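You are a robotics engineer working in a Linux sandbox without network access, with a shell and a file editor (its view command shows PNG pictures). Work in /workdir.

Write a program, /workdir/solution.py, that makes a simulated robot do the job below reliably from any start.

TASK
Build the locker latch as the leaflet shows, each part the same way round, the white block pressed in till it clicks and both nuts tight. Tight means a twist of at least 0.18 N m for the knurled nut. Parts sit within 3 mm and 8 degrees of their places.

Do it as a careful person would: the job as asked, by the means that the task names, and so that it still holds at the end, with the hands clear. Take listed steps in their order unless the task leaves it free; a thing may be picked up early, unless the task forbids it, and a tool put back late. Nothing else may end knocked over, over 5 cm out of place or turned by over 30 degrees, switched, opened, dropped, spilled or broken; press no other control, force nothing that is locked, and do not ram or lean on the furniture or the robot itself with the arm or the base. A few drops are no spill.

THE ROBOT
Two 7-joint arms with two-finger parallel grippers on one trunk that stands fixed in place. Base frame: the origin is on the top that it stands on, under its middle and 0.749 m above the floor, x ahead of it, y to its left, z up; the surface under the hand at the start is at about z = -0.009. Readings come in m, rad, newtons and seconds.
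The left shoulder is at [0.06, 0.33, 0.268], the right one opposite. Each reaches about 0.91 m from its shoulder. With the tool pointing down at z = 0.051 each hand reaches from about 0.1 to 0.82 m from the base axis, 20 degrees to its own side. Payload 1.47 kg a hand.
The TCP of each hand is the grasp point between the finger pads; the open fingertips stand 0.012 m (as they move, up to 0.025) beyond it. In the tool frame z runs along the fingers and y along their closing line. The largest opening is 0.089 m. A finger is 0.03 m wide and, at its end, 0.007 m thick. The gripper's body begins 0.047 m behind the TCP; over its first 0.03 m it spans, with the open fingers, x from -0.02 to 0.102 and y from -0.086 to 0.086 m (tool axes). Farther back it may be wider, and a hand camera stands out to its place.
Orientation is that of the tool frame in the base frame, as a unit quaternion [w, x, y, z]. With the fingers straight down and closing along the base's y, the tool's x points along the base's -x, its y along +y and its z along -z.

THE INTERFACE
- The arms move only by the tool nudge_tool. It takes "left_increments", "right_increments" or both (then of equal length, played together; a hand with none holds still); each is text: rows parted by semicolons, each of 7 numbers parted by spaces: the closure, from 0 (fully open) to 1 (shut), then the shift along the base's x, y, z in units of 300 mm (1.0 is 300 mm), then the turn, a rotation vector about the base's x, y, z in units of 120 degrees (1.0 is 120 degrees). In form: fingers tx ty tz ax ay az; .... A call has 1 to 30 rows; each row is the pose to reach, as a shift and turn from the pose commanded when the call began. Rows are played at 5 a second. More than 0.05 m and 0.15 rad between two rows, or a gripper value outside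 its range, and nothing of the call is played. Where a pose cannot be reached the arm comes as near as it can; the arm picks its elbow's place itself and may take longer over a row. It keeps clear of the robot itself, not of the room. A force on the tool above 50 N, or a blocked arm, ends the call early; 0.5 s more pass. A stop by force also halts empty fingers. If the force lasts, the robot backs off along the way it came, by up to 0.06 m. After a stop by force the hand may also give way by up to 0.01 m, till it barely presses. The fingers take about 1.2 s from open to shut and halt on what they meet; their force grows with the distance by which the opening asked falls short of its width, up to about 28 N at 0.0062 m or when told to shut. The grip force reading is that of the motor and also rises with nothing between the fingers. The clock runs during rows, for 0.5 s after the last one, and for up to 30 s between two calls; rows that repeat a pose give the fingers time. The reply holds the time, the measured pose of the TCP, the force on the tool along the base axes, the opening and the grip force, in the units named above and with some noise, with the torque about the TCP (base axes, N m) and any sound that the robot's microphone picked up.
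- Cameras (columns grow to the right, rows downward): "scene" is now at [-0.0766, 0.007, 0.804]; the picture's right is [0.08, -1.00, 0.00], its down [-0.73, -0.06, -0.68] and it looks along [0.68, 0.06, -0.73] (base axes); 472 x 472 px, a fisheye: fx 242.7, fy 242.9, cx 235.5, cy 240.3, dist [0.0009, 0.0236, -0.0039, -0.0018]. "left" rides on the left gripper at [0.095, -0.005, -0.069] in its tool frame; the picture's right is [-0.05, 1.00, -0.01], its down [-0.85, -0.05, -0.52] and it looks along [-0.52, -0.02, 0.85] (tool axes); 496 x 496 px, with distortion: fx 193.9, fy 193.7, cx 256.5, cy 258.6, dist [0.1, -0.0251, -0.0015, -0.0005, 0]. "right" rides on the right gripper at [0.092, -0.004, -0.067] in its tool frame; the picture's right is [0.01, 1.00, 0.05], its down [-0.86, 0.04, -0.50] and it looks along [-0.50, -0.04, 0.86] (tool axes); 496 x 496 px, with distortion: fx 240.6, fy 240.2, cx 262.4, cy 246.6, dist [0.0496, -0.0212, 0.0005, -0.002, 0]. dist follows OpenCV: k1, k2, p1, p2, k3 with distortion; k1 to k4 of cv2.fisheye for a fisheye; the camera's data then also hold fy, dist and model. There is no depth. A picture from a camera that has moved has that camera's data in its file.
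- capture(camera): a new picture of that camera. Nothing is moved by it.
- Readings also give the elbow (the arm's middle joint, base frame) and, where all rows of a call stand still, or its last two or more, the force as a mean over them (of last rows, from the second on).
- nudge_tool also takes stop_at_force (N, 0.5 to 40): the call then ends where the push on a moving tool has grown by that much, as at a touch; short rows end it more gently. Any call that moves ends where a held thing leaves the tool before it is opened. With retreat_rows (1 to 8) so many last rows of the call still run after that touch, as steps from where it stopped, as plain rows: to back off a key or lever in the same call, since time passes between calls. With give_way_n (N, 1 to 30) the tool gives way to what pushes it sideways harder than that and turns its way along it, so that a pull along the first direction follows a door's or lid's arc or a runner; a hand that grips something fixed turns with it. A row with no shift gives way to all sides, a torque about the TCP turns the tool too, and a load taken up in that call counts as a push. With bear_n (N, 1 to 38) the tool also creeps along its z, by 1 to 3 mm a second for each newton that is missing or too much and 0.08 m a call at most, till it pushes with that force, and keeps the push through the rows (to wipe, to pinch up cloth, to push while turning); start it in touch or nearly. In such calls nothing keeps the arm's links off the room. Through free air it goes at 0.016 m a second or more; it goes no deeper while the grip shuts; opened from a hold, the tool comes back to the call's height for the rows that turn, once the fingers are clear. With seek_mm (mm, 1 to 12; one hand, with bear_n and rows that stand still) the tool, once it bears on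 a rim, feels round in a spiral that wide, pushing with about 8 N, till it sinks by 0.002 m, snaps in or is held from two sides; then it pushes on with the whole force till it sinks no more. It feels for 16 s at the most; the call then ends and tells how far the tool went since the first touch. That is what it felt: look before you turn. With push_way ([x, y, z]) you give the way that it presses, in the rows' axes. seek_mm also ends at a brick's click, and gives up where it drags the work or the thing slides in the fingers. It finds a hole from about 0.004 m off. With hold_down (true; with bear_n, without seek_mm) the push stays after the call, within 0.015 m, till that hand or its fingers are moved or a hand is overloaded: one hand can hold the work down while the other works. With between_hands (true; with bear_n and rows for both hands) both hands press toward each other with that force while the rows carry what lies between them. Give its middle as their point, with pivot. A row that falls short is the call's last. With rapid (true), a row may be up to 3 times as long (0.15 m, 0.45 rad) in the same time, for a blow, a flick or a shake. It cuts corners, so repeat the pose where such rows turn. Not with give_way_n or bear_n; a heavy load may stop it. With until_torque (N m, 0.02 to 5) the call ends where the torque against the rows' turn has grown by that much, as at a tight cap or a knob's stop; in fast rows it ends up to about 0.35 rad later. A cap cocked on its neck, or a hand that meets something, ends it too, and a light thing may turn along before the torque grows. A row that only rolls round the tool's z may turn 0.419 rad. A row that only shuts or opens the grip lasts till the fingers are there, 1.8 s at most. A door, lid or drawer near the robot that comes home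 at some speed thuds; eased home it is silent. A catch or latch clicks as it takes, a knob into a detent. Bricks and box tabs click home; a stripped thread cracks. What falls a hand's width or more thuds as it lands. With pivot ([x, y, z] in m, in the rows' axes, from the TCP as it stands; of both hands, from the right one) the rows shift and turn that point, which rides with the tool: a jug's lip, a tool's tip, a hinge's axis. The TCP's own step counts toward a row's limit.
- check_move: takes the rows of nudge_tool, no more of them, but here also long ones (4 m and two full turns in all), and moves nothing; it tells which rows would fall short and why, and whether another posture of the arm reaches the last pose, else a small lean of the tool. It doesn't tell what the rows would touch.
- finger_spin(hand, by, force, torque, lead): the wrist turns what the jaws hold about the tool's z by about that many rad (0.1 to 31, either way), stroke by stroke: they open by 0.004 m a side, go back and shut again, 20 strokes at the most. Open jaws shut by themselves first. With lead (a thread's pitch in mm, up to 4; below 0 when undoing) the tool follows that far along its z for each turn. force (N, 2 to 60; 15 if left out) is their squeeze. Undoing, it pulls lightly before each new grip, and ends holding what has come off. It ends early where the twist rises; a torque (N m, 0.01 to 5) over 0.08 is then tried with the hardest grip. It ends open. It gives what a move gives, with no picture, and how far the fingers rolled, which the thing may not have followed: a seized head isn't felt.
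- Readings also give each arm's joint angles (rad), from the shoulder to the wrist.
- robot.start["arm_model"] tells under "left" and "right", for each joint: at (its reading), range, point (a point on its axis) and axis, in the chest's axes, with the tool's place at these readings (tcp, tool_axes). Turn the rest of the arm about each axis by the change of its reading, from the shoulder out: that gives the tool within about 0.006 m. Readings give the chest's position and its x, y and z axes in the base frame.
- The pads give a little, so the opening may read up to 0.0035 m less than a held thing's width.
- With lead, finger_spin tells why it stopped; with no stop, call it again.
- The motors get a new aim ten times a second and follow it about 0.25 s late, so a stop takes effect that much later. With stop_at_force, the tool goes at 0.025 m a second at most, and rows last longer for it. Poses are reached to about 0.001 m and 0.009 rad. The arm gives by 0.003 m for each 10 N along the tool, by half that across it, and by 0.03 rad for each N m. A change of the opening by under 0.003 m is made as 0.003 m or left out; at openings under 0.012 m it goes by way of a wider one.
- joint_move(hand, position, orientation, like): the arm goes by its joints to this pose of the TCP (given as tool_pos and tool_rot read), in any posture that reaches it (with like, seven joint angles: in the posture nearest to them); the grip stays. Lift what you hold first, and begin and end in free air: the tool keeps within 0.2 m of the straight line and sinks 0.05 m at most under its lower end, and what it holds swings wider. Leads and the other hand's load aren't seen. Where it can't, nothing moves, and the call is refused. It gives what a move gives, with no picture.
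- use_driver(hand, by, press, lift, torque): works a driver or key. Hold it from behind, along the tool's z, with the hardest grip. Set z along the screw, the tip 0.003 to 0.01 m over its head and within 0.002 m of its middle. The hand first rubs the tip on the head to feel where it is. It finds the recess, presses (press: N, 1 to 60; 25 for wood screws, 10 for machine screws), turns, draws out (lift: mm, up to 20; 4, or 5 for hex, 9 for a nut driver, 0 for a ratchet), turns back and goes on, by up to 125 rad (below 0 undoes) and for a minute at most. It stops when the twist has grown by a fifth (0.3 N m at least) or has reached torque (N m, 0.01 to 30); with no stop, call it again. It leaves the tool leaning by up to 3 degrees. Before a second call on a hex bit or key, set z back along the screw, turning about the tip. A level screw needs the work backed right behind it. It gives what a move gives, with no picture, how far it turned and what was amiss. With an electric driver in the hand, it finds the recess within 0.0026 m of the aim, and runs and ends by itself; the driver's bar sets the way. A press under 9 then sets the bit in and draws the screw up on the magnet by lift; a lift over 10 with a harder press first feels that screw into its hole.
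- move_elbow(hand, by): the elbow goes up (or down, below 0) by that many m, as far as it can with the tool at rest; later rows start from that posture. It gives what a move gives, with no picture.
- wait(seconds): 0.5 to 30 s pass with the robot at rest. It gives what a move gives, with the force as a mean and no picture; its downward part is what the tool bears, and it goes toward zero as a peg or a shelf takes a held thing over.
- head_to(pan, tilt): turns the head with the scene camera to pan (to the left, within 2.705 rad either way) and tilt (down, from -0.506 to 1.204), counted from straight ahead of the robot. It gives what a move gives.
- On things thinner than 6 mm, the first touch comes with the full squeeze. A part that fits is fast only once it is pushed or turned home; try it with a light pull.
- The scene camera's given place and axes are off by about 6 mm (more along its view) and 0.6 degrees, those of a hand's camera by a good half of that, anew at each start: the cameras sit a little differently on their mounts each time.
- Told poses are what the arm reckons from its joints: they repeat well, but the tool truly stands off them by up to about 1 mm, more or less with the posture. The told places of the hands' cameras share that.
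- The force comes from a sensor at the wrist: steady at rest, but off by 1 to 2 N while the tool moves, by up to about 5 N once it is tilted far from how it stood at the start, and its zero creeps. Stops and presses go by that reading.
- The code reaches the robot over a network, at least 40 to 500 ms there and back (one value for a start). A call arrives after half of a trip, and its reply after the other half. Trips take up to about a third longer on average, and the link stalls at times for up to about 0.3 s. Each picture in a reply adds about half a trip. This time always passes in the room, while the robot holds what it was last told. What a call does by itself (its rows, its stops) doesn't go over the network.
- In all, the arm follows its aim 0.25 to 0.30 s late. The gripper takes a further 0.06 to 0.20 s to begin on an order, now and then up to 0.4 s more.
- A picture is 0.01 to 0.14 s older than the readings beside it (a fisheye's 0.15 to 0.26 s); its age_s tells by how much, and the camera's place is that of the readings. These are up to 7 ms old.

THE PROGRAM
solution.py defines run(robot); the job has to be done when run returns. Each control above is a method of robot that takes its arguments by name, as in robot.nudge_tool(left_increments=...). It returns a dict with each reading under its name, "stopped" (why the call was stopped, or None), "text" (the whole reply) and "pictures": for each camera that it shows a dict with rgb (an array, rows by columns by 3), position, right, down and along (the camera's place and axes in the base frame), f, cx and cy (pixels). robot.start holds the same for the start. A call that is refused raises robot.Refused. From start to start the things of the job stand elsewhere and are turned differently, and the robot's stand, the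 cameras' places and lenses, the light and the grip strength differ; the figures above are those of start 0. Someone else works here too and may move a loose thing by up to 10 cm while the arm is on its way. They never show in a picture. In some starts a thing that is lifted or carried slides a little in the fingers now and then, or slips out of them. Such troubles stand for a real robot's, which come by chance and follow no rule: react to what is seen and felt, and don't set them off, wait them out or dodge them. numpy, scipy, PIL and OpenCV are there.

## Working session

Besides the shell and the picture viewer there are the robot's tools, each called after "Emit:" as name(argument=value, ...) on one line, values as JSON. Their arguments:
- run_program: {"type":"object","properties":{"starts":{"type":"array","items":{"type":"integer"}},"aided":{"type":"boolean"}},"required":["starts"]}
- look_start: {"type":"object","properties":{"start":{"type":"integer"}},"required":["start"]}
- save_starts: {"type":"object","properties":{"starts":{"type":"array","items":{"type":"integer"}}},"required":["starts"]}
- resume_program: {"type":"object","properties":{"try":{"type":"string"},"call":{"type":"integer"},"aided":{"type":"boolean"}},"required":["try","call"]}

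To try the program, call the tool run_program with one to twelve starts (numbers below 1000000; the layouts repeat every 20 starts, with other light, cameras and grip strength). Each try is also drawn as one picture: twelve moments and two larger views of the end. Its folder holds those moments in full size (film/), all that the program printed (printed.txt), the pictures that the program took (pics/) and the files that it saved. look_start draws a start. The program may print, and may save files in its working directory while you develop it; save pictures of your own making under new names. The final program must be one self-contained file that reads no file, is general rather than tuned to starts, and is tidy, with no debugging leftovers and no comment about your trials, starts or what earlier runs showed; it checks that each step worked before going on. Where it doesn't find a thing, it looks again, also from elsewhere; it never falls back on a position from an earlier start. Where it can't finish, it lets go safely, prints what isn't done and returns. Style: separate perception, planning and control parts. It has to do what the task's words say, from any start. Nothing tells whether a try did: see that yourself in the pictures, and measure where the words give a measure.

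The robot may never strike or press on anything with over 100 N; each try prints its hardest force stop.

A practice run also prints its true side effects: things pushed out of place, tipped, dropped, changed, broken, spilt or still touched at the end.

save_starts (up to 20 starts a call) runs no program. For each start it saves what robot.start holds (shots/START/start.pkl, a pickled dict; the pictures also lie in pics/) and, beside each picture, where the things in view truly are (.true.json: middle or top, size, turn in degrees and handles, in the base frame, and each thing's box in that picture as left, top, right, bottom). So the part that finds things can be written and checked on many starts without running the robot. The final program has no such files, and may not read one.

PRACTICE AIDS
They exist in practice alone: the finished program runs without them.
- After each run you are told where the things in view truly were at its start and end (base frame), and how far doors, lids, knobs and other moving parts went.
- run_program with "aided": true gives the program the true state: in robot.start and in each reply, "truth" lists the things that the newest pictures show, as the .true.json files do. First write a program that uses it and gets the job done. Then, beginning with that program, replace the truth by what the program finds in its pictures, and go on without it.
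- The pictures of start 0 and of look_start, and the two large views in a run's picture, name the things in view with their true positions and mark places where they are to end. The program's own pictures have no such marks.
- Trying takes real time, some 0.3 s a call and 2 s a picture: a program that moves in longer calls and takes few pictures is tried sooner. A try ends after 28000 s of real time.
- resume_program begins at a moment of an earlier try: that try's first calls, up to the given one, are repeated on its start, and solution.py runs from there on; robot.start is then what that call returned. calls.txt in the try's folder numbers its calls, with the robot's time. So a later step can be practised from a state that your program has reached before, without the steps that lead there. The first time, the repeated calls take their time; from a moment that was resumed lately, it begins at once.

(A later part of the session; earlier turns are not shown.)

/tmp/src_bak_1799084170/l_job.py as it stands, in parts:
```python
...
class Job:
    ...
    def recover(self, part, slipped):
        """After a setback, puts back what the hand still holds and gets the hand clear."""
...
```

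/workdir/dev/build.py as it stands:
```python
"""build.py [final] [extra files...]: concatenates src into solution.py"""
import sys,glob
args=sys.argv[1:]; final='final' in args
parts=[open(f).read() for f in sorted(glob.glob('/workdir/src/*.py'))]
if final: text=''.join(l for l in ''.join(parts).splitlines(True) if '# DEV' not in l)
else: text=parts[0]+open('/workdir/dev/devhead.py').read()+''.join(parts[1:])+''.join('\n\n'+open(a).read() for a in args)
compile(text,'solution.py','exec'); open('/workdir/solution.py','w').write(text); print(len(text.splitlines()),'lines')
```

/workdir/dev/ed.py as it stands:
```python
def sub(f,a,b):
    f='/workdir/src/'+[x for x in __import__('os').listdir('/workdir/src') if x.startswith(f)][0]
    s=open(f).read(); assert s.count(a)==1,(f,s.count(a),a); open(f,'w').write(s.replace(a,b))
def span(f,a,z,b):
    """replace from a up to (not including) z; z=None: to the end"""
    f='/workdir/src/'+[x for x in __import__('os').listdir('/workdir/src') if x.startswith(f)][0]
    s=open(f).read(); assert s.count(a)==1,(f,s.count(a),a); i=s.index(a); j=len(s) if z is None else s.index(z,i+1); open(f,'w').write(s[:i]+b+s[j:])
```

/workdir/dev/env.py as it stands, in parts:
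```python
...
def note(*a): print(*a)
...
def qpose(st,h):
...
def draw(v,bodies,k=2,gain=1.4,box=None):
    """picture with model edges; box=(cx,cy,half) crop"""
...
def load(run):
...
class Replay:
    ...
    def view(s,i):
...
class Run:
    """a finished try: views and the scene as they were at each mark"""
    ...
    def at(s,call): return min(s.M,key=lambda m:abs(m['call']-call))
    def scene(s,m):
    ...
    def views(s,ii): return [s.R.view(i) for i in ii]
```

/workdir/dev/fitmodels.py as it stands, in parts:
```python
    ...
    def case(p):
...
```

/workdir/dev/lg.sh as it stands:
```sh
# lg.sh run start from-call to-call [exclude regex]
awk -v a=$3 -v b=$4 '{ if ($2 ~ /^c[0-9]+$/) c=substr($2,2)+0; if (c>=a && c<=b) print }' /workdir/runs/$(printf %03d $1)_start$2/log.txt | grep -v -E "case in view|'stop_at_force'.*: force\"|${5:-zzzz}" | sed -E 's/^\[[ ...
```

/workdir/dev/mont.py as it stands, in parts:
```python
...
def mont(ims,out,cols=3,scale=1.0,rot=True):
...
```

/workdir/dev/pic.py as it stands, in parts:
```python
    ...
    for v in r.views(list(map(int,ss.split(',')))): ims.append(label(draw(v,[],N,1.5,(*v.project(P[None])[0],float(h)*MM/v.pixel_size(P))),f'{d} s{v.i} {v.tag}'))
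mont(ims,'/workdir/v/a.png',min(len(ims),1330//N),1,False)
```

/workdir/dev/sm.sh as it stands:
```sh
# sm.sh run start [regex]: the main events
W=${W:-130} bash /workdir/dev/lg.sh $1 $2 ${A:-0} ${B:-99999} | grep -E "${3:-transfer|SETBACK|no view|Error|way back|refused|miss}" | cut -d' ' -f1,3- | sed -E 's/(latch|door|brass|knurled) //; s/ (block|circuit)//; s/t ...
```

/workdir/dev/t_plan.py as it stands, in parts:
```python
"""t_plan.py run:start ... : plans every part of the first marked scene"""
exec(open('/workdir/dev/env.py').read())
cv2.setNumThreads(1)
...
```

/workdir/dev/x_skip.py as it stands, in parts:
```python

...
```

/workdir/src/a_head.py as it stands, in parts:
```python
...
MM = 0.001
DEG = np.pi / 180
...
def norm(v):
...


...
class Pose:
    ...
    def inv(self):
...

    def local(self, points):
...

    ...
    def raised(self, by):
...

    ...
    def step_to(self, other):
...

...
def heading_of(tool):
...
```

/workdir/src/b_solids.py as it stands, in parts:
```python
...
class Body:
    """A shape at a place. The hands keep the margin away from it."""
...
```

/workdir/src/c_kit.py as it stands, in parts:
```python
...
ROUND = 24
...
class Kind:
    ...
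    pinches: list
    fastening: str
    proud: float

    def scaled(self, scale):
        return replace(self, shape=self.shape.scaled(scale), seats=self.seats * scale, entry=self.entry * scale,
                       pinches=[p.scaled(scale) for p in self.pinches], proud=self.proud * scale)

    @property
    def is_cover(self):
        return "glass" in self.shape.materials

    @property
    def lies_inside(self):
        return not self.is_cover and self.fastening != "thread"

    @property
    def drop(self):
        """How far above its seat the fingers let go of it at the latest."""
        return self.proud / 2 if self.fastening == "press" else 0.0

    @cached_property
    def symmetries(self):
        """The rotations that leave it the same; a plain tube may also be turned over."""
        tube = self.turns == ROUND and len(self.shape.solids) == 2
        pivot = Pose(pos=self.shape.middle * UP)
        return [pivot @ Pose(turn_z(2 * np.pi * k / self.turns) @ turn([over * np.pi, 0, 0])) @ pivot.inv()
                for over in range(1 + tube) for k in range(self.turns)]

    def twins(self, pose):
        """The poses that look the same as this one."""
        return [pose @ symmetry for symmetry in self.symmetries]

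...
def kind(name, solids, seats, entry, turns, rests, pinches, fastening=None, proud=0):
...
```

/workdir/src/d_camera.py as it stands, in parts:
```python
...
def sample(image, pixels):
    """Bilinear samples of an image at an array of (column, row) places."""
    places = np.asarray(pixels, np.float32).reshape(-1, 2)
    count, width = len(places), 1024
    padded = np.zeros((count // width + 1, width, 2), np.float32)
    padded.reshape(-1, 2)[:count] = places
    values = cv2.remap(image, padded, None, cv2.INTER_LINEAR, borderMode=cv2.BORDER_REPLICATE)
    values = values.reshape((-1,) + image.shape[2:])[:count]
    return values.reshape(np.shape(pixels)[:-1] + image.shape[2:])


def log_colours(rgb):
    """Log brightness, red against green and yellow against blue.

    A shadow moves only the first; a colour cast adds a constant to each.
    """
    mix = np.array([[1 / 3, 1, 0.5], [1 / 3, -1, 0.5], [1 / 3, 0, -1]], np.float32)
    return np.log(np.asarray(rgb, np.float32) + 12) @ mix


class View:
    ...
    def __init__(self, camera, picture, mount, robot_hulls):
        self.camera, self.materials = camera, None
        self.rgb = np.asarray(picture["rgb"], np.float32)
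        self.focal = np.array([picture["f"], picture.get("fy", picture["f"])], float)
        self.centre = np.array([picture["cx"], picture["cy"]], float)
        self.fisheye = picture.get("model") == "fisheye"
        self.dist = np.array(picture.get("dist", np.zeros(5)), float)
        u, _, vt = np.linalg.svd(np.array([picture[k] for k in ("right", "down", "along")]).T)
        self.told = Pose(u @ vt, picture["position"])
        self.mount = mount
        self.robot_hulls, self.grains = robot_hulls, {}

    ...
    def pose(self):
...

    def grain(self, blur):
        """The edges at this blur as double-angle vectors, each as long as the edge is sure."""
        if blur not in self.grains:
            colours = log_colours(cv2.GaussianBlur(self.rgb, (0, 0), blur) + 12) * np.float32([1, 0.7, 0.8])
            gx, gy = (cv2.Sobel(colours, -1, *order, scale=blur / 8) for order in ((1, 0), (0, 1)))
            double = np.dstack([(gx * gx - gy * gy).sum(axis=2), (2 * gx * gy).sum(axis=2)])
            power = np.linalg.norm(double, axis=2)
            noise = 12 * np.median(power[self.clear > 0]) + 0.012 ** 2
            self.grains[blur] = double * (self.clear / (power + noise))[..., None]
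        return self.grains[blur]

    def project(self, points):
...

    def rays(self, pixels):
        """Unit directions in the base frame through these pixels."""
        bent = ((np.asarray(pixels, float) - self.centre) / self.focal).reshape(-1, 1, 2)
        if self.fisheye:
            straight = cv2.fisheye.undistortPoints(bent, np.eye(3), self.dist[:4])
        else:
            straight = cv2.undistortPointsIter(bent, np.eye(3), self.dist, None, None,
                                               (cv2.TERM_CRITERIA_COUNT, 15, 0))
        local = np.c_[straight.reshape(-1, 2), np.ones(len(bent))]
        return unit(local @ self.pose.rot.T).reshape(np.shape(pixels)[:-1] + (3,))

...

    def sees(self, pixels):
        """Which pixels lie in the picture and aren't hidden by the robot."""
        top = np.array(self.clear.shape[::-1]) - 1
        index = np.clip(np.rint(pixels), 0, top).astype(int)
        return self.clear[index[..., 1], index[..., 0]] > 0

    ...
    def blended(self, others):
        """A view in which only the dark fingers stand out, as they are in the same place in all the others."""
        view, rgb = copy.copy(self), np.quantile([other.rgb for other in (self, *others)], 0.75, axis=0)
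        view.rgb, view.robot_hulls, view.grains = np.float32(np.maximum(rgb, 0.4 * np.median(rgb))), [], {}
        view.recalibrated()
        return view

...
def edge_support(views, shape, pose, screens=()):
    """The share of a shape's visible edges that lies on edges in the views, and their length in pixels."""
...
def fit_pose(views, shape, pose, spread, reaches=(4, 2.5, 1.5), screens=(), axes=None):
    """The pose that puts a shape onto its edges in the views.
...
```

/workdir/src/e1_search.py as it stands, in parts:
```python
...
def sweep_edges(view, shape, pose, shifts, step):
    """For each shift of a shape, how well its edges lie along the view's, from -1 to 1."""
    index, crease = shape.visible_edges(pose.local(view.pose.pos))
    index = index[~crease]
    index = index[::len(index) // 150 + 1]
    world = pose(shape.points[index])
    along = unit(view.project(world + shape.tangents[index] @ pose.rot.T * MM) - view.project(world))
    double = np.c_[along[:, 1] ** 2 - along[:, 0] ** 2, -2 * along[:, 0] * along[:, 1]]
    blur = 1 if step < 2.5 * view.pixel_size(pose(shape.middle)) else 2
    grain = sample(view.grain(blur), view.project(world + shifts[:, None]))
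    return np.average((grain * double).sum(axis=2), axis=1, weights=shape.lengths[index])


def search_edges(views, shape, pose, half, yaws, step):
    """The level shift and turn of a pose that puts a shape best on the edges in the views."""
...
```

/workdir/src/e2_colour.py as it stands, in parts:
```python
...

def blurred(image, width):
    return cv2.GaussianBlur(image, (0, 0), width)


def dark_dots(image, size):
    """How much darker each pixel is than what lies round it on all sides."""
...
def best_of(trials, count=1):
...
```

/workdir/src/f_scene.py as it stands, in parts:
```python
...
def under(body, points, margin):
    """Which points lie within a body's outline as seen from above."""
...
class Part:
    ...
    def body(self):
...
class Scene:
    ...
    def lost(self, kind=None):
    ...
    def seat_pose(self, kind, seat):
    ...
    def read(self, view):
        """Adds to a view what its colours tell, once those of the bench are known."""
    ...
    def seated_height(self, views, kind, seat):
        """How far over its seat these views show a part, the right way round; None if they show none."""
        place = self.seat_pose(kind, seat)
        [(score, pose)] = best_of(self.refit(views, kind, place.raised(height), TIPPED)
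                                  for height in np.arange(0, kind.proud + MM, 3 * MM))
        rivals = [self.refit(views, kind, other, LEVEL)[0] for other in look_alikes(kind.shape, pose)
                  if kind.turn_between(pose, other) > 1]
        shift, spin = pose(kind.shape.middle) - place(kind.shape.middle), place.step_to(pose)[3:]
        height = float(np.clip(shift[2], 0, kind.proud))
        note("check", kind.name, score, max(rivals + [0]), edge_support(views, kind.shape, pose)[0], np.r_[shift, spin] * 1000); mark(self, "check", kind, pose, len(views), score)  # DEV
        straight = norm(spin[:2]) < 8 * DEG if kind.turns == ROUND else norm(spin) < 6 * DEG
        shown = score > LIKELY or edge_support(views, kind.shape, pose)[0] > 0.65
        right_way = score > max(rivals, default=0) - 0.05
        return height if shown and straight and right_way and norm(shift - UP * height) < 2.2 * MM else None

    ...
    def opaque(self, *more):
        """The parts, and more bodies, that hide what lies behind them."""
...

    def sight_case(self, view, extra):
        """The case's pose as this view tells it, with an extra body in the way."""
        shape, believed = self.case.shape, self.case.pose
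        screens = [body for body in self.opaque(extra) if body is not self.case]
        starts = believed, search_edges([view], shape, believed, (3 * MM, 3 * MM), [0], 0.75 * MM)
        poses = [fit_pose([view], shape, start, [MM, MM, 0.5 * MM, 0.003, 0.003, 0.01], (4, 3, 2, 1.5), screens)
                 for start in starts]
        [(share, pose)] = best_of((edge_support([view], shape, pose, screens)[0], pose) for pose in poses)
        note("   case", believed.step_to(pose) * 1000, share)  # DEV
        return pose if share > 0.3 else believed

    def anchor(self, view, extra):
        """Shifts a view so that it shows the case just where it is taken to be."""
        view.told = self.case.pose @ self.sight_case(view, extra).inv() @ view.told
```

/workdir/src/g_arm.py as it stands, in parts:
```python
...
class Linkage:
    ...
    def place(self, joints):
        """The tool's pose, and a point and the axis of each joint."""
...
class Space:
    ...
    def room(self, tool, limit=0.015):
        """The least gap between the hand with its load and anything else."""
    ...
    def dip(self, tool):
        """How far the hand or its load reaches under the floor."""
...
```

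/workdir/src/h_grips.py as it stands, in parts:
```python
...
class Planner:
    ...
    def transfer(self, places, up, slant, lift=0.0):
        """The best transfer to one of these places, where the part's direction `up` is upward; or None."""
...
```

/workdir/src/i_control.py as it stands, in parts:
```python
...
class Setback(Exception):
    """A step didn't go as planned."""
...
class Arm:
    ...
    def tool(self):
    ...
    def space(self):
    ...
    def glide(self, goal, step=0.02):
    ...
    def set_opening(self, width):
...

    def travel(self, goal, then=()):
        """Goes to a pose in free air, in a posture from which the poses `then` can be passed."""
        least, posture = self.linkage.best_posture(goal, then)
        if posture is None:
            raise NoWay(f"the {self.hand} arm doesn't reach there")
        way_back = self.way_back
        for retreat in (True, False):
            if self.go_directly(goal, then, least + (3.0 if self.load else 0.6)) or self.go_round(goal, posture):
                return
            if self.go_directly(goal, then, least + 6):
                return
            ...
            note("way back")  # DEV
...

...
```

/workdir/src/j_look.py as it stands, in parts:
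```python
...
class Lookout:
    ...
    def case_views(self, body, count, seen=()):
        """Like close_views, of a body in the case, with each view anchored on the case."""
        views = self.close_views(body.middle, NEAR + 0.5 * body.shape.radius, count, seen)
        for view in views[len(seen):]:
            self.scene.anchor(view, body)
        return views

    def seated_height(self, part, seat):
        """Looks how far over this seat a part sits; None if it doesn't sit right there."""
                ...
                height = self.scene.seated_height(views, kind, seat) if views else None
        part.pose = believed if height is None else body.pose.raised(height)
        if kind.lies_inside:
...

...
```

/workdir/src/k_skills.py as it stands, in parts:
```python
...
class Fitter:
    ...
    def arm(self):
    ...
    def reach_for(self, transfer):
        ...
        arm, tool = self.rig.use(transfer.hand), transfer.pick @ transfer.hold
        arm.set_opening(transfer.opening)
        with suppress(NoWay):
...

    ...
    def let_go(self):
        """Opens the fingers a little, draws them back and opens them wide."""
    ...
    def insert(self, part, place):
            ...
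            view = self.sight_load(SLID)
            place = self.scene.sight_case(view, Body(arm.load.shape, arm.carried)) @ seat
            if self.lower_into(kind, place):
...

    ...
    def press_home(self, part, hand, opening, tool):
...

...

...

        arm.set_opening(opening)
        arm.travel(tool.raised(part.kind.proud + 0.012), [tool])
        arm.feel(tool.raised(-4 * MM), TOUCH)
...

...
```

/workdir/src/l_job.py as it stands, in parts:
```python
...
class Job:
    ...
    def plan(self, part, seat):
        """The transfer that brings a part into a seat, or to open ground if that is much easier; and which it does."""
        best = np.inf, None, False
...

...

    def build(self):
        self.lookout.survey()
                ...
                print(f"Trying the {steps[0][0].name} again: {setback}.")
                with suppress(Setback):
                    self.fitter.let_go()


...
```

Emit:
run_program(starts=[300,301,303,304,305,306,307,309,312,313,315,319], aided=true)

```text
start 300: the simulator could not run this start; take another

start 301: the simulator could not run this start; take another

start 303: the simulator could not run this start; take another

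start 304: the simulator could not run this start; take another

start 305: the simulator could not run this start; take another

start 306: the simulator could not run this start; take another

start 307: the simulator could not run this start; take another

start 309: the program ran to its end; ended at 2626 s after 1426 calls; force stops 1, the hardest at 50 N; side effects: none; picture: runs/022_start309/film.png
truly, at the start (base frame, m): brass bush middle [0.226, 0.365, 0.017], turned -174.0 degrees; latch claw middle [0.419, 0.205, 0.014], turned -3.0 degrees; latch pawl middle [0.429, 0.301, 0.014], turned 122.0 degrees; solenoid middle [0.37, 0.265, 0.017], turned 16.0 degrees; door sensor middle [0.269, 0.369, 0.015], turned -160.0 degrees; relay circuit middle [0.383, 0.379, 0.017], turned -144.0 degrees; spacer middle [0.36, -0.285, 0.019], turned 47.0 degrees; latch cover middle [0.375, -0.179, 0.026], turned 73.0 degrees; knurled nut middle [0.115, -0.202, 0.004], turned -32.0 degrees; knurled nut middle [0.273, -0.236, 0.015], turned 151.0 degrees; leaflet middle [0.588, 0.064, 0.129], turned -91.0 degrees; latch kit board middle [0.322, 0.035, 0.006], turned -90.0 degrees; latch case middle [0.289, 0.035, 0.027], turned -90.0 degrees; red t-shirt middle [0.38, 0.543, 0.033], its own corners (two of the hem, then the upper outer ends) [[0.313, 0.55, 0.002], [0.373, 0.543, 0.002], [0.414, 0.453, 0.004], [0.323, 0.606, 0.002]], the middle of its top edge [0.482, 0.519, 0.002], 19% lying open; returns basket middle [0.389, 0.535, 0.028], turned -90.0 degrees
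truly, at the end (base frame, m): latch claw middle [0.431, 0.219, 0.014], turned 1.0 degrees; latch pawl middle [0.435, 0.316, 0.014], turned 125.0 degrees; solenoid middle [0.379, 0.276, 0.017], turned 20.0 degrees; door sensor middle [0.308, 0.072, 0.019], turned -90.0 degrees; door ejector middle [0.283, 0.204, 0.015], turned -91.0 degrees; relay circuit middle [0.423, 0.034, 0.017], turned -90.0 degrees; spacer middle [0.162, -0.073, 0.008], turned 117.0 degrees; latch cover middle [0.402, -0.17, 0.026], turned 75.0 degrees; terminal block middle [0.423, 0.126, 0.017], turned -89.0 degrees; knurled nut middle [0.115, -0.202, 0.004], turned -32.0 degrees; red t-shirt middle [0.38, 0.543, 0.033], its own corners (two of the hem, then the upper outer ends) [[0.313, 0.55, 0.002], [0.373, 0.543, 0.002], [0.414, 0.453, 0.004], [0.323, 0.606, 0.002]], the middle of its top edge [0.482, 0.519, 0.002], 19% lying open; returns basket middle [0.389, 0.535, 0.028], turned -90.0 degrees
Trying the terminal block again: the right arm fell short: stopped in row 2 (right hand): the force on the tool passed its limit at 50 N (the readings are from after the stop); the commanded pose is now the measured one.
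Trying the relay circuit again: it doesn't go in.
Trying the relay circuit again: it doesn't go in.
Trying the relay circuit again: it doesn't go in.
Trying the relay circuit again: it doesn't go in.
Trying the relay circuit again: it doesn't go in.
FAILURE the relay circuit couldn't be built in
FAILURE the terminal block couldn't be built in
Trying the door ejector again: the fingers met something.
Trying the door ejector again: it doesn't go in.
Trying the door ejector again: it doesn't go in.
Trying the door ejector again: it doesn't go in.
Trying the door ejector again: it doesn't go in.
Trying the door ejector again: it doesn't go in.
FAILURE the door ejector couldn't be built in
undone: ['relay circuit', 'terminal block', 'door ejector', 'solenoid', 'brass bush', 'brass bush', 'latch pawl', 'latch claw', 'spacer', 'spacer', 'latch cover', 'knurled nut', 'knurled nut']

start 312: the simulator could not run this start; take another

start 313: the simulator could not run this start; take another

start 315: the program ran to its end; ended at 1573 s after 829 calls; force stops 0; side effects: none; picture: runs/022_start315/film.png
truly, at the start (base frame, m): latch claw middle [0.405, 0.181, 0.012], turned 57.0 degrees; latch pawl middle [0.42, 0.268, 0.012], turned -1.0 degrees; solenoid middle [0.234, 0.205, 0.016], turned 71.0 degrees; door sensor middle [0.264, 0.276, 0.014], turned -22.0 degrees; door ejector middle [0.21, 0.157, 0.014], turned -151.0 degrees; relay circuit middle [0.39, 0.361, 0.016], turned 54.0 degrees; spacer middle [0.28, -0.317, 0.018], turned -147.0 degrees; latch cover middle [0.392, -0.263, 0.025], turned 82.0 degrees; terminal block middle [0.406, -0.086, 0.013], turned -170.0 degrees; knurled nut middle [0.161, -0.148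, 0.002], turned 62.0 degrees; knurled nut middle [0.288, -0.247, 0.014], turned 133.0 degrees; leaflet middle [0.597, -0.007, 0.127], turned -85.0 degrees; red t-shirt middle [0.347, 0.503, 0.031], its own corners (two of the hem, then the upper outer ends) [[0.279, 0.504, 0.0], [0.341, 0.502, 0.0], [0.389, 0.416, 0.001], [0.286, 0.56, -0.001]], the middle of its top edge [0.451, 0.487, 0.0], 19% lying open; returns basket middle [0.357, 0.495, 0.028], turned -85.0 degrees; latch kit board middle [0.332, -0.008, 0.004], turned -85.0 degrees; latch case middle [0.297, -0.011, 0.027], turned -85.0 degrees
truly, at the end (base frame, m): brass bush middle [0.296, -0.009, 0.02], turned 131.0 degrees; latch claw middle [0.265, 0.029, 0.019], turned -83.0 degrees; latch pawl middle [0.292, -0.018, 0.021], turned -84.0 degrees; solenoid middle [0.302, -0.065, 0.02], turned -85.0 degrees; door ejector middle [0.255, -0.036, 0.018], turned -86.0 degrees; relay circuit middle [0.337, -0.023, 0.02], turned -86.0 degrees; spacer middle [0.256, -0.089, 0.022], turned -141.0 degrees; latch cover middle [0.295, -0.01, 0.044], turned 94.0 degrees; terminal block middle [0.341, -0.073, 0.02], turned 95.0 degrees; knurled nut middle [0.336, 0.069, 0.044], turned -127.0 degrees; knurled nut middle [0.257, -0.09, 0.044], turned 140.0 degrees; red t-shirt middle [0.347, 0.503, 0.031], its own corners (two of the hem, then the upper outer ends) [[0.279, 0.504, 0.0], [0.341, 0.502, 0.0], [0.389, 0.416, 0.001], [0.286, 0.56, -0.001]], the middle of its top edge [0.451, 0.487, 0.0], 19% lying open; returns basket middle [0.357, 0.495, 0.028], turned -85.0 degrees
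undone: []

start 319: the simulator could not run this start; take another
```

```bash
cd /workdir; ls -d runs/022*; df -h /workdir /tmp | tail -2; free -g | head -2; du -sh runs; tail -1 runs/022_start315/log.txt | cut -c1-80; tail -1 runs/022_start309/log.txt | cut -c1-80; grep -n "passed its limit" runs/022_start309/log.txt | head -1 | cut -c1-60; W=190 bash dev/lg.sh 22 309 0 9999 "bear " | awk '/transfer relay/{f=1} f' | head -42
```

```text
runs/022_start300
runs/022_start301
runs/022_start303
runs/022_start304
runs/022_start305
runs/022_start306
runs/022_start307
runs/022_start309
runs/022_start312
runs/022_start313
runs/022_start315
runs/022_start319
/dev/vda        252G  5.5G   76G   7% /
/dev/vda        252G  5.5G   76G   7% /
               total        used        free      shared  buff/cache   available
Mem:               3           0           3           0           0           3
3.7G	runs
[1563 c826 s164 r2935] check knurled nut 0.6947 0 0.5705 [-1.   -0.04  0.12 -4.9
[2625 c1426 s313 r4407]    > nudge_tool {} {'stops so far': '1, the hardest at 5
88:[440 c281 s63 r1171]    > nudge_tool {} {'stopped': 'stop
c161 s40 transfer relay circuit seat left 1.137 25.63 14.63 [-1.85 0. 32.17] [0. 0. -1.] [-0. 0. -1.]
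c166 s41 hover 1.491 [-0.09 0.01 -0.01 0. 0. -7.93]
c168 s41 at grip [0. -0.2 -0.28 4.2 -2.39 -0.57] [-0.2 0. -0.2]
c169 s41 closed 14.8 14.63 [0. -0.3 0.3]
c170 s42 load [0.26 0.03 0.24 0.22 21.18 -0.31] 0.7714 175 14.8
c174 s43 load [0.25 -0.37 0.25 0.49 38.12 -6.43] 0.8399 146.5 14.8
c174 s43 case [0.07 0.65 -0.02 -3.36 -1.86 -0.23] 0.7434
c177 s43 lower [0.24 0.18 1.11 -2.4 -3.22 -2.38] [0.4 0.4 0.4]
c180 s43 swing left False [-0.51 -0.05 1.35 2.5 0.17 0.62 2.26] [0.81 0.24 0. 2.23 -0.14 0.79 2.47]
c183 s43 > joint_move {'hand': 'left', 'position': array([0.39, 0.05, 0.18])} {}
c189 s45 case [0.75 0.69 0.38 -0.83 -2.25 -3.5 ] 0.7201
c189 s45 case [0.25 0.51 0.19 -3.18 2.3 -1.22] 0.6793
c189 s45 check relay circuit 1.534 0.8607 0.7305 [-0.24 0.81 0.72 0.74 -7.96 -11.54]
c199 s48 inspect terminal block [127.96 -142.92 3.42] 1.445 0.1886
c199 s48 transfer terminal block free left 0.6712 31.37 20.37 [0. 20.07 9.72] [-0. 0. -1.] [-0. 0. -1.]
c204 s49 hover 1.273 [-0.6 0.18 -0.01 -0. -0. 1.72]
c206 s49 at grip [-0.47 0.11 -0.3 0.95 -3.02 -3.99] [-0.4 0.2 0.1]
c207 s49 closed 20.4 20.37 [-0.5 0.2 -0.1]
c208 s50 load [0.23 -0.08 0.09 0.54 -13.3 -2.98] 0.8114 140.7 20.4
c213 s50 set down [0. -0.2 0.13 -0.01 0.01 1.73] [0.2 -0. 0.2]
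c225 s53 inspect terminal block [422.47 114.1 14.28] 1.433 0.1612
c225 s53 transfer terminal block free left 3.469 31.37 20.37 [0. 21.09 29.37] [0.82 0. -0.57] [-0.57 0. -0.82]
c230 s54 hover 1.386 [-0.13 -0.51 0. -0. -0. 3.25]
c232 s54 at grip [-0.11 -0.55 -0.02 1.49 0.99 2.94] [-0.4 0.3 -0.6]
c233 s54 closed 20.4 20.37 [-0.2 0.1 -0.2]
c234 s55 load [-1.12 0.04 -0.11 -1.08 12.68 3.05] 0.8107 125.2 20.4
c239 s55 set down [0.3 -0.6 0.71 0.43 0.43 -1.35] [-0.2 -0.1 0.3]
c251 s58 inspect terminal block [422.89 114.03 17.63] 1.84 0.5287
c251 s58 transfer terminal block seat right 1.283 23.04 12.04 [-0. 0. 32.66] [0. -0. -1.] [-0. 0. -1.]
c258 s59 hover 1.746 [-0.97 -1.41 0. -0. 0. 1.65]
c260 s59 at grip [-0.01 0.17 0.51 -4.44 -1.98 5.54] [0.2 0.3 0.3]
c261 s59 closed 12 12.04 [0.2 0.2 0.3]
c262 s60 load [-0.29 0.29 -0.03 0.72 7.76 -1.72] 0.8049 132.8 12
c266 s61 load [0.09 -0.2 -0.45 -0.78 8.21 -0.71] 0.8273 133.8 12
c266 s61 case [-0.19 -1.05 0.25 -0.49 -0.95 -0.95] 0.7927
c269 s61 lower [0.57 -0.21 1.24 -4.78 -3.4 -3.26] [-0.4 -0.2 0.5]
c278 s63 case [0.24 -0.6 0.46 2.08 2.12 -3.44] 0.7776
c278 s63 case [-0.2 -0.94 -0.5 -0.09 2.61 -0.2 ] 0.814
c278 s63 check terminal block 1.609 1.127 0.787 [0.3 0.15 1.68 1.2 15.37 3.89]
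c281 s63 > nudge_tool {} {'stopped': 'stopped in row 2 (right hand): the force on the tool passed its limit at 50 N (the readings are from after the stop); the commanded pose is now the meas
c281 s63 miss [48. 1.4 -4.2 -125.92 -12.44 -1.8 ] [0.59 -0.07 0.34 2.67 0.25 0.46 -0.85]
c281 s63 SETBACK terminal block the right arm fell short: stopped in row 2 (right hand): the force on the tool passed its limit at 50 N (the readings are from after the stop); the commanded 
```

View /workdir/runs/022_start309/film.png

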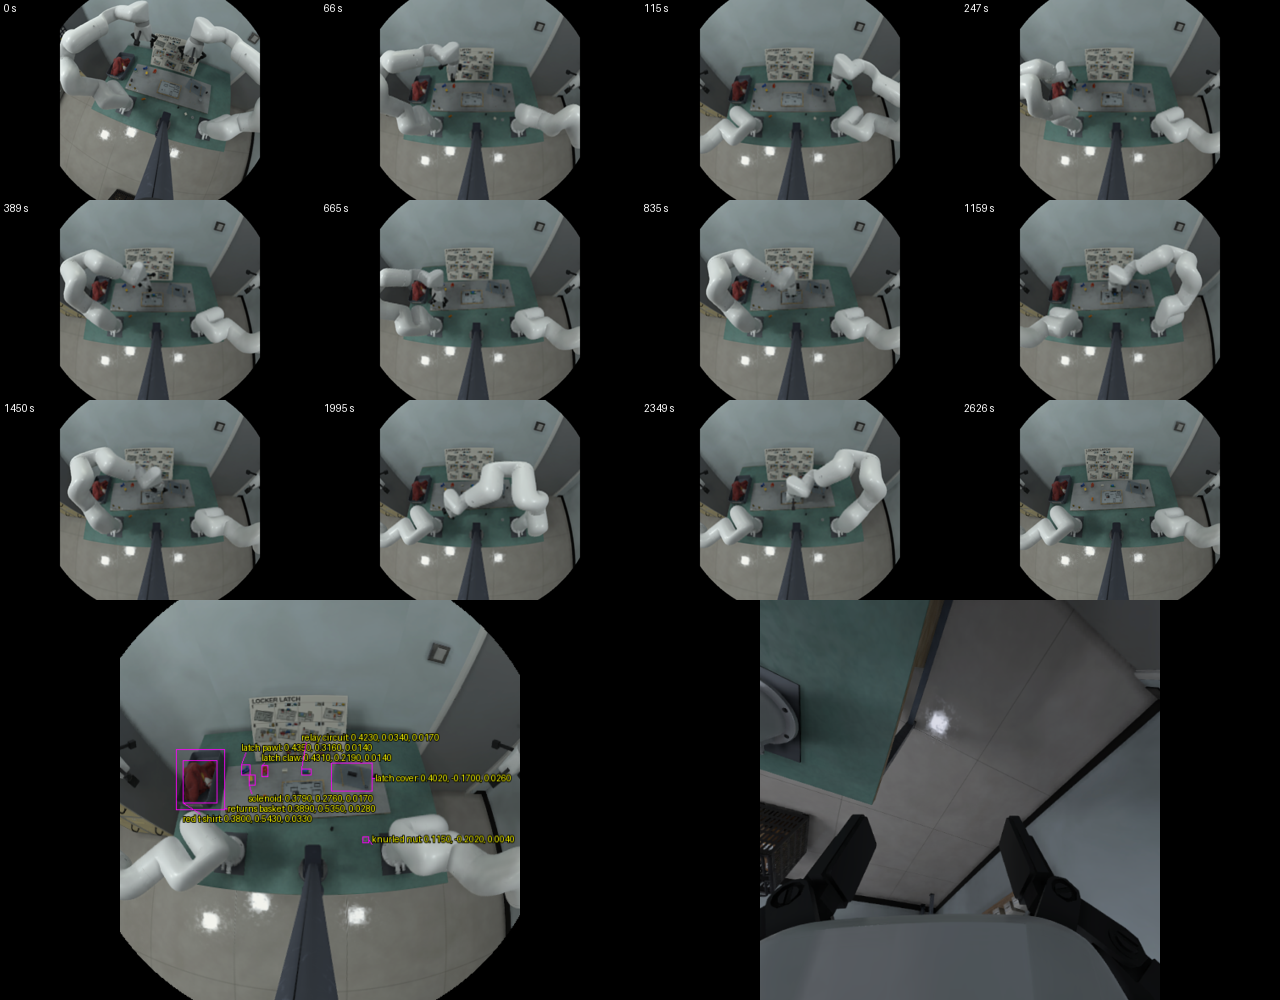

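```bash
cd /workdir && ls -la runs/022_start300 runs/022_start319 | head -20; cat > /tmp/p.py <<'EOF'
exec(open('/workdir/dev/env.py').read())
r=Run('22:309'); sc,k,p=r.scene(r.at(278)); sc.lost(k)[0].pose=p; v=r.views([62])[0]; arm=r.R.rig.arms[1]; t=arm.tool
print(t.pos*1000,sc.case.pose.local(t.pos)*1000,t.rot[2],heading_of(t)/DEG,arm.opening,'free',sc.free_height)
for o in (.089,.06,.03,0):
    sp=replace(arm.space,opening=o); print(o,sp.room(t)*1000,sp.dip(t)*1000)
t2=qpose(r.S[63]['st'],'right'); print(t2.pos*1000)
mont([draw(x,[sc.case],1,1.5) for x in r.views([62,63])],'/workdir/v/a.png',2,1,False)
EOF
python3 /tmp/p.py; sed -n 278,284p runs/022_start309/calls.txt | cut -c1-420
```

```text
runs/022_start300:
total 22536
drwxr-xr-x  4 agent agent     4096 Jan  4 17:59 .
drwxr-xr-x 61 agent agent     4096 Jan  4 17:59 ..
drwxr-xr-x  2 agent agent     4096 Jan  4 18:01 .link
-rw-r--r--  1 agent agent      898 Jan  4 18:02 log.txt
-rw-r--r--  1 agent agent        0 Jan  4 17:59 marks.pkl
drwxr-xr-x  2 agent agent     4096 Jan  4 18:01 pics
-rw-r--r--  1 agent agent        0 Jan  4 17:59 printed.txt
-rw-r--r--  1 agent agent 22918730 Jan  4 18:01 shots.pkl
-rw-r--r--  1 agent agent   131942 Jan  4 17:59 solution.py

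runs/022_start319:
total 22532
drwxr-xr-x  4 agent agent     4096 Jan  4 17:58 .
drwxr-xr-x 61 agent agent     4096 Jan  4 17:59 ..
drwxr-xr-x  2 agent agent     4096 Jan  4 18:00 .link
-rw-r--r--  1 agent agent     1423 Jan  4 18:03 log.txt
-rw-r--r--  1 agent agent        0 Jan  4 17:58 marks.pkl
drwxr-xr-x  2 agent agent     4096 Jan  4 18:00 pics
[275.6 -29.5  66.2] [ 64.65 -13.95  58.13] [ 0.14  0.   -0.99] 89.42301529087187 0.0884 free 0.06806601542805472
0.089 13.216860592365265 15.577783887500516
0.06 -0.9987354278564453 24.200986608712096
0.03 2.1056849509477615 27.91076951381151
0 13.046855106949806 27.414995937401418
[377.9 -30.6  66.6]
278 435.6 s capture
279 439.2 s nudge_tool
280 439.5 s check_move
281 440.6 s nudge_tool
282 442.2 s nudge_tool
283 444.2 s nudge_tool
284 446.4 s nudge_tool
```

View /workdir/v/a.png

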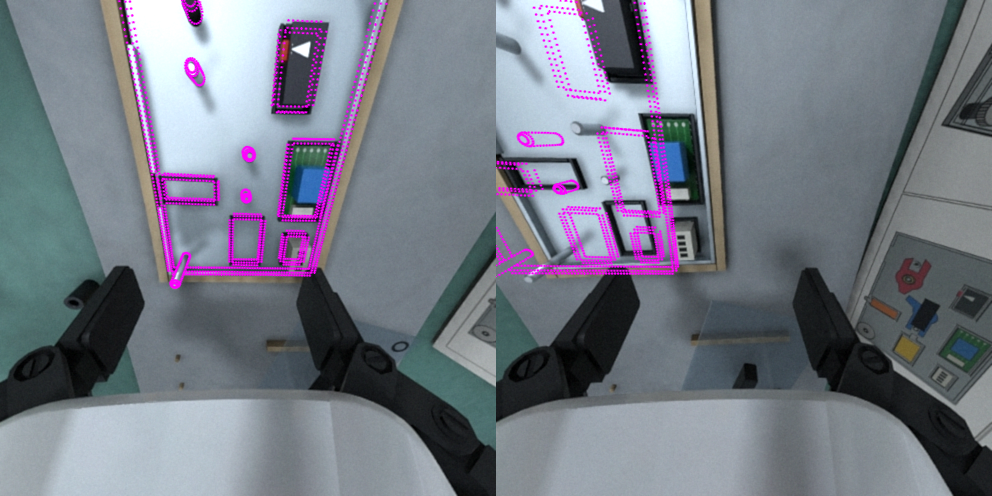

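```bash
cd /workdir && cat > /tmp/e.py <<'EOF'
exec(open('/workdir/dev/ed.py').read())
sub('d_','np.asarray(picture["rgb"], np.float32)','np.asarray(picture["rgb"], np.uint8)')
sub('d_','''    return values.reshape(np.shape(pixels)[:-1] + image.shape[2:])''','''    return np.float32(values).reshape(np.shape(pixels)[:-1] + image.shape[2:])''')
sub('d_','''def log_colours(rgb):''','''def blurred(image, width):
    return cv2.GaussianBlur(np.float32(image), (0, 0), width)


def log_colours(rgb):''')
sub('e2','''def blurred(image, width):
    return cv2.GaussianBlur(image, (0, 0), width)


''','')
sub('d_','''    @cached_property
    def colours(self):
        return log_colours(cv2.GaussianBlur(self.rgb, (0, 0), 0.7))
''','''    @property
    def colours(self):
        return log_colours(blurred(self.rgb, 0.7))
''')
sub('d_','''    def grain(self, blur):
        """The edges at this blur as double-angle vectors, each as long as the edge is sure."""''','''    def grain(self, blur, pixels):
        """The edges at these pixels as double-angle vectors, each as long as the edge is sure."""''')
sub('d_','cv2.GaussianBlur(self.rgb, (0, 0), blur)','blurred(self.rgb, blur)')
sub('d_','''            self.grains[blur] = double * (self.clear / (power + noise))[..., None]
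        return self.grains[blur]
''','''            self.grains[blur] = np.uint8(double * (127 * self.clear / (power + noise))[..., None] + 128.5)
        return (sample(self.grains[blur], pixels) - 128) / 127
''')
sub('e1','sample(view.grain(blur), view.project(world + shifts[:, None]))','view.grain(blur, view.project(world + shifts[:, None]))')
sub('d_','''        view, rgb = copy.copy(self), np.quantile([other.rgb for other in (self, *others)], 0.75, axis=0)
        view.rgb, view.robot_hulls, view.grains = np.float32(np.maximum(rgb, 0.4 * np.median(rgb))), [], {}
''','''        view, rgb = copy.copy(self), np.quantile([other.rgb for other in (self, *others)], 0.75, axis=0)
        view.rgb, view.robot_hulls, view.grains = np.uint8(np.maximum(rgb, 0.4 * np.median(rgb)) + 0.5), [], {}
''')
span('d_','    def rays(self','    def sees(','')
EOF
grep -n "\.rays(\|on_level" src/*.py | cut -c1-100; python3 /tmp/e.py;  export OMP_NUM_THREADS=1 OPENBLAS_NUM_THREADS=1; python3 dev/t_mem.py 22:300; free -m | head -2
```

```text
src/d_camera.py:94:    def on_level(self, pixels, height):
src/d_camera.py:96:        rays, eye = self.rays(pixels), self.pose.pos
loaded 110 MB 110 0s; bench 191 MB 145 1s; views 191 MB 155 1s; cal 227 MB 151 27s; leaf 227 MB 168 28s; basket 314 MB 315 32s; parts 315 MB 315 45s; 
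 0.9541 [307.59 124.64   1.84] [1.1 1.7 1.3 0.4 1.3 0.9 0.8 0.4 1.6 0.4 0.5 0.9 0.6 0.6]
               total        used        free      shared  buff/cache   available
Mem:            3984         361        3525          13         326        3623
```

```bash
cd /workdir && for s in 309 315; do grep -E "   case \[" runs/022_start$s/log.txt | awk '{printf "%.2f ", $NF}' | cut -c1-330; echo; done; cat > /tmp/e.py <<'EOF'
exec(open('/workdir/dev/ed.py').read())
sub('i_','''    def travel(self''','''    def shape_hand(self, width):
        """Sets the empty fingers to a width, rising first if they would brush something on their way."""
        spaces = [replace(self.space, opening=opening) for opening in np.linspace(self.opening, width, 8)]
        if min(space.room(self.tool) for space in spaces) < 5 * MM:
            self.glide(self.tool.raised(max(0, *(space.dip(self.tool) for space in spaces))))
        self.set_opening(width)
        if self.opening > width + 3.5 * MM:
            raise Setback("something is between the fingers")

    def travel(self''')
sub('k_','arm.set_opening(transfer.opening)','arm.shape_hand(transfer.opening)')
sub('k_','''        arm.set_opening(opening)
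''','''        arm.shape_hand(opening)
''')
span('f_','    def sight_case(',None,'''    def sight_case(self, view, extra):
        """The case's pose as this view tells it, with an extra body in the way, and the support for that."""
        shape, believed = self.case.shape, self.case.pose
        screens = [body for body in self.opaque(extra) if body.shape is not shape]
        starts = believed, search_edges([view], shape, believed, (3 * MM, 3 * MM), [0], 0.75 * MM)
        poses = [fit_pose([view], shape, start, [MM, MM, 0.5 * MM, 0.003, 0.003, 0.01], (4, 3, 2, 1.5), screens)
                 for start in starts]
        [(share, pose)] = best_of((edge_support([view], shape, pose, screens)[0], pose) for pose in poses)
        note("   case", believed.step_to(pose) * 1000, share)  # DEV
        return pose if share > 0.3 else believed, share

    def anchor(self, views, extra):
        """Shifts views so that they show the case just where it is taken to be."""
        sightings = [self.sight_case(view, extra) for view in views]
        if any(share < 0.6 for _, share in sightings) and self.follow_case(views):
            sightings = [self.sight_case(view, extra) for view in views]
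        for view, (pose, _) in zip(views, sightings):
            view.told = self.case.pose @ pose.inv() @ view.told

    def follow_case(self, views):
        """Tells whether the case has been pushed away; if so, the board with all that is on it goes along."""
        shape, believed, screens = self.case.shape, self.case.pose, self.opaque()
        start = search_edges(views, shape, believed, (0.07, 0.07), np.arange(-12, 13, 1.5) * DEG, 2.5 * MM)
        stay, pose = (fit_pose(views, shape, p, [MM, MM, 0, 0, 0, 0.02], screens=screens) for p in (believed, start))
        if edge_support(views, shape, pose, screens)[0] < max(edge_support(views, shape, stay, screens)[0] + 0.12, 0.4):
            return False
        motion = pose @ believed.inv()
        note("CASE MOVED", believed.step_to(pose) * 1000)  # DEV
        riders = [part for part in self.parts if part.pose and under(self.board, part.body.middle, 0)]
        for thing in (self.board, self.fittings, self.case, *riders):
            thing.pose = motion @ thing.pose
        return True
''')
sub('k_','self.scene.sight_case(view, Body(arm.load.shape, arm.carried)) @ seat','self.scene.sight_case(view, Body(arm.load.shape, arm.carried))[0] @ seat')
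sub('j_','''        for view in views[len(seen):]:
            self.scene.anchor(view, body)
''','''        self.scene.anchor(views[len(seen):], body)
''')
sub('j_','body.pose.raised(height)','self.scene.seat_pose(kind, seat).raised(height)')
sub('l_','''                with suppress(Setback):
                    self.fitter.let_go()
''','''                self.recover()
''')
sub('l_','''    def build(self):''','''    def recover(self):
        """After a setback, gets the hand clear and looks whether the case has stayed in its place."""
        with suppress(Setback):
            self.fitter.let_go()
        self.lookout.case_views(self.scene.case, 2)

    def build(self):''')
EOF
python3 /tmp/e.py; cat > /tmp/p.py <<'EOF'
exec(open('/workdir/dev/env.py').read())
r=Run('22:309')
for ss in ([63,64],[61,62]):
    sc,k,p=r.scene(r.at(278)); V=r.views(ss); t=time.time(); sc.anchor(V,Body(k.shape,p)); print(time.time()-t, sc.seated_height(V,k,0), sc.follow_case(V))
EOF
python3 /tmp/p.py; W=150 bash dev/sm.sh 22 315 "sought|spun|presence|SETBACK|pressed|touch|check" | cut -c1-120
```

```text
0.71 0.71 0.72 0.74 0.72 0.68 0.79 0.78 0.81 0.21 0.14 0.15 0.14 0.21 0.15 0.22 0.22 0.21 0.23 0.22 0.23 0.20 0.17 0.20 0.22 0.15 0.14 0.19 0.17 0.13 0.13 0.12 0.13 0.12 0.12 0.15 0.16 0.15 0.26 0.26 0.26 0.13 0.14 0.12 0.18 0.19 0.20 0.23 0.19 0.18 0.20 0.18 0.14 0.22 0.20 0.20 0.17 0.14 0.16 0.21 0.23 0.23 0.18 0.23 0.16 0.19 

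0.70 0.72 0.69 0.74 0.71 0.76 0.68 0.71 0.79 0.71 0.79 0.77 0.69 0.70 0.72 0.71 0.73 0.73 0.65 0.70 0.78 0.74 0.66 0.69 0.76 0.79 0.76 0.66 0.73 0.73 0.67 0.71 0.76 0.69 0.77 0.66 0.71 0.75 0.82 0.72 0.77 0.72 0.56 0.66 0.69 0.64 0.53 0.74 0.66 0.67 0.67 

   case [-0.32  0.39 -0.06  0.34 -0.4  -0.54] 0.20664217907695515
   case [-0.61 -0.38  0.1   0.68 -0.35 -1.96] 0.1368920802172922
CASE MOVED [24.93  5.27  0.    0.    0.   39.47]
   case [-1.7   0.84 -0.23  1.33  1.6  25.25] 0.8125498771085897
   case [-1.37  0.7  -0.06 -0.23  3.97 23.37] 0.743314387737501
check terminal block 1.7221668358286046 1.2113202339507252 0.8726876385437661 [ 0.51 -0.06  1.44  5.26  2.34  1.92]
2.197401523590088 0.0014441776789860666 False
   case [ 0.24 -0.6   0.46  2.08  2.11 -3.43] 0.7795903949241302
   case [-0.19 -0.94 -0.5  -0.19  2.5  -0.13] 0.8182617778653654
check terminal block 1.5999448747491427 1.123152876285594 0.7866325433492012 [ 0.3   0.14  1.67  1.22 15.41  3.87]
0.3143129348754883 0.0016666506352621296 False
c135 check sensor 1.097 0.9069 0.6723 [0.27 0.53 -0.22 10.06 3.3 6.06]
c177 check relay 1.692 0.7487 0.741 [-0.58 0.11 0.37 -11.53 -7.1 -10.39]
c243 check terminal 1.705 1.237 0.7888 [0 0.3 1.38 0.33 9.3 5.88]
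c247 touch [0.55 0.07 2.03 1.24 4.3 -2.44] [-0.2 -0.1 0 ]
c258 pressed [1.05 0.17 0.63 7.24 -3.96 -2.44] [-4.3 -3.3 23.4] [-2.66 -2.66 -11.3 ]
c270 check terminal 1.67 1.191 0.7708 [-0.1 0.04 0.41 5 10.34 8.13]
c317 check ejector 1.222 1.236 0.7662 [-0.23 0.22 -0.1 -18.96 -1.12 4.92]
c352 check solenoid 1.36 1.135 0.6858 [-0.8 0.35 -0.15 -5.73 -6.43 12.27]
c391 check bush 1.265 0.5652 0.7258 [0.03 0.08 0.56 -1.54 5.66 14.05]
c458 check bush 1.14 0.6384 0.653 [-0.09 0.78 -0.82 -113.68 29.78 11.19]
c483 > nudge_tool {'bear_n': 10, 'seek_mm': 5, 'push_way': array([0, 0, -1])} {'the right tool went since the first touc
c486 sought [0.09 -1.4 10.75 25.58 -2.77 18.57] [3 1.1 1.3]
c498 check pawl 1.209 0.3748 0.7788 [0.14 -0.47 9.36 48.98 -9.95 19.61]
c502 touch [0.34 0.29 11.2 -1.77 0.93 -2.38] [0 -0.3 1.1]
c531 pressed [-1.36 0.09 0.8 15.09 -5.67 2.09] [-3.9 -5.1 39.8] [-5.46 -7.06 -20.7 ]
c543 check pawl 1.274 0.383 0.7339 [0.17 -0.16 1.14 -45.71 76.33 34.53]
c570 > nudge_tool {'bear_n': 10, 'seek_mm': 5, 'push_way': array([0, 0, -1])} {'the right tool went since the first touc
c573 sought [-1.85 0.66 9.29 -8.29 -0.03 57.93] [1.7 -1.7 1.5]
c582 check claw 1.507 1.409 0.8688 [-1.17 0.51 9.76 -23.91 6.77 54.51]
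c586 touch [0.49 0.03 10.5 0 0 2.09] [-0.1 -0.1 0.1]
c612 pressed [0.59 0.63 0.5 6.99 -8.19 4.78] [-4 -5.1 39.4] [-3.13 -6.58 -19.38]
c624 check claw 1.346 1.282 0.7655 [-0.55 0.74 -0.45 3.4 -3.4 56.19]
c672 check spacer 1.341 0 0.7343 [0.17 -0.48 0.07 15.15 -27.23 -7.95]
c709 check spacer 1.192 0 0.675 [0.2 0.2 -0.54 15.4 13.56 21.21]
c755 check cover 0.8785 0.4876 0.5578 [0.21 -1.19 0.23 5.44 3.64 2.87]
c783 spun [-0.49 0.98 -1.18] 37.9
c791 check nut 0.8386 0 0.6885 [0.24 0.1 0.12 3.61 -10.19 15.4 ]
c818 spun [-0.75 1.51 -0.11] 37.9
c826 check nut 0.6947 0 0.5705 [-1 -0.04 0.12 -4.94 7.54 18.22]
```

```bash
cd /workdir && cat > /tmp/e.py <<'EOF'
exec(open('/workdir/dev/ed.py').read())
span('f_','        shape, believed, screens = self.case.shape, self.case.pose, self.opaque()','            return False','''        shape, believed = self.case.shape, self.case.pose
        found = search_edges(views, shape, believed, (0.06, 0.06), np.arange(-10, 11) * DEG, 2 * MM)
        stay, pose = (fit_pose(views, shape, start, [0.01, 0.01, 0, 0, 0, 0.1], (6, 6, 4, 4, 3, 2, 1.5))
                      for start in (believed, found))
        [(share, pose)] = best_of((edge_support(views, shape, fit, self.opaque())[0], fit) for fit in (stay, pose))
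        if share < 0.4 or np.abs(pose(shape.corners) - self.case.corners).max() < 3 * MM:
''')
sub('f_','''        straight = norm(spin[:2]) < 8 * DEG if kind.turns == ROUND else norm(spin) < 6 * DEG
''','''        on_pin = kind.entry > 8 * MM
        straight = norm(spin[:2]) < (12 if on_pin else 6) * DEG and (kind.turns == ROUND or abs(spin[2]) < 7 * DEG)
''')
sub('f_','max(rivals, default=0) - 0.05','max(rivals, default=0) - 0.08')
sub('l_','"""The transfer that brings a part into a seat, or to open ground if that is much easier; and which it does."""','"""The transfer of a part into a seat, or to open ground if that is much easier; and whether it is direct."""')
EOF
python3 /tmp/e.py; python3 /tmp/p.py | cut -c1-100 | head -7; python3 dev/build.py dev/x_skip.py; python3 dev/lint.py; rm -rf runs/022_start{300,301,303,304,305,306,307,312,313,319}/pics
```

```text
   case [-0.32  0.39 -0.06  0.34 -0.4  -0.54] 0.20664217907695515
   case [-0.61 -0.38  0.1   0.68 -0.35 -1.96] 0.1368920802172922
CASE MOVED [23.43  6.07  0.    0.    0.   64.  ]
   case [-0.21  0.04 -0.26  0.89  1.63  1.04] 0.8108111290198399
   case [ 0.1  -0.09 -0.02  0.12  4.01 -0.82] 0.7540091149623351
check terminal block 1.7011467047753883 1.1919020787110952 0.8729058625231931 [ 0.51 -0.06  1.45  5.
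3.1721670627593994 0.0014468909144075143 False
2723 lines
undefined set()
unused ['__call__', '__matmul__']
attrs {'self.__dict__'}
long [140, 143, 147, 150, 159, 160, 161, 1993, 2718]
```

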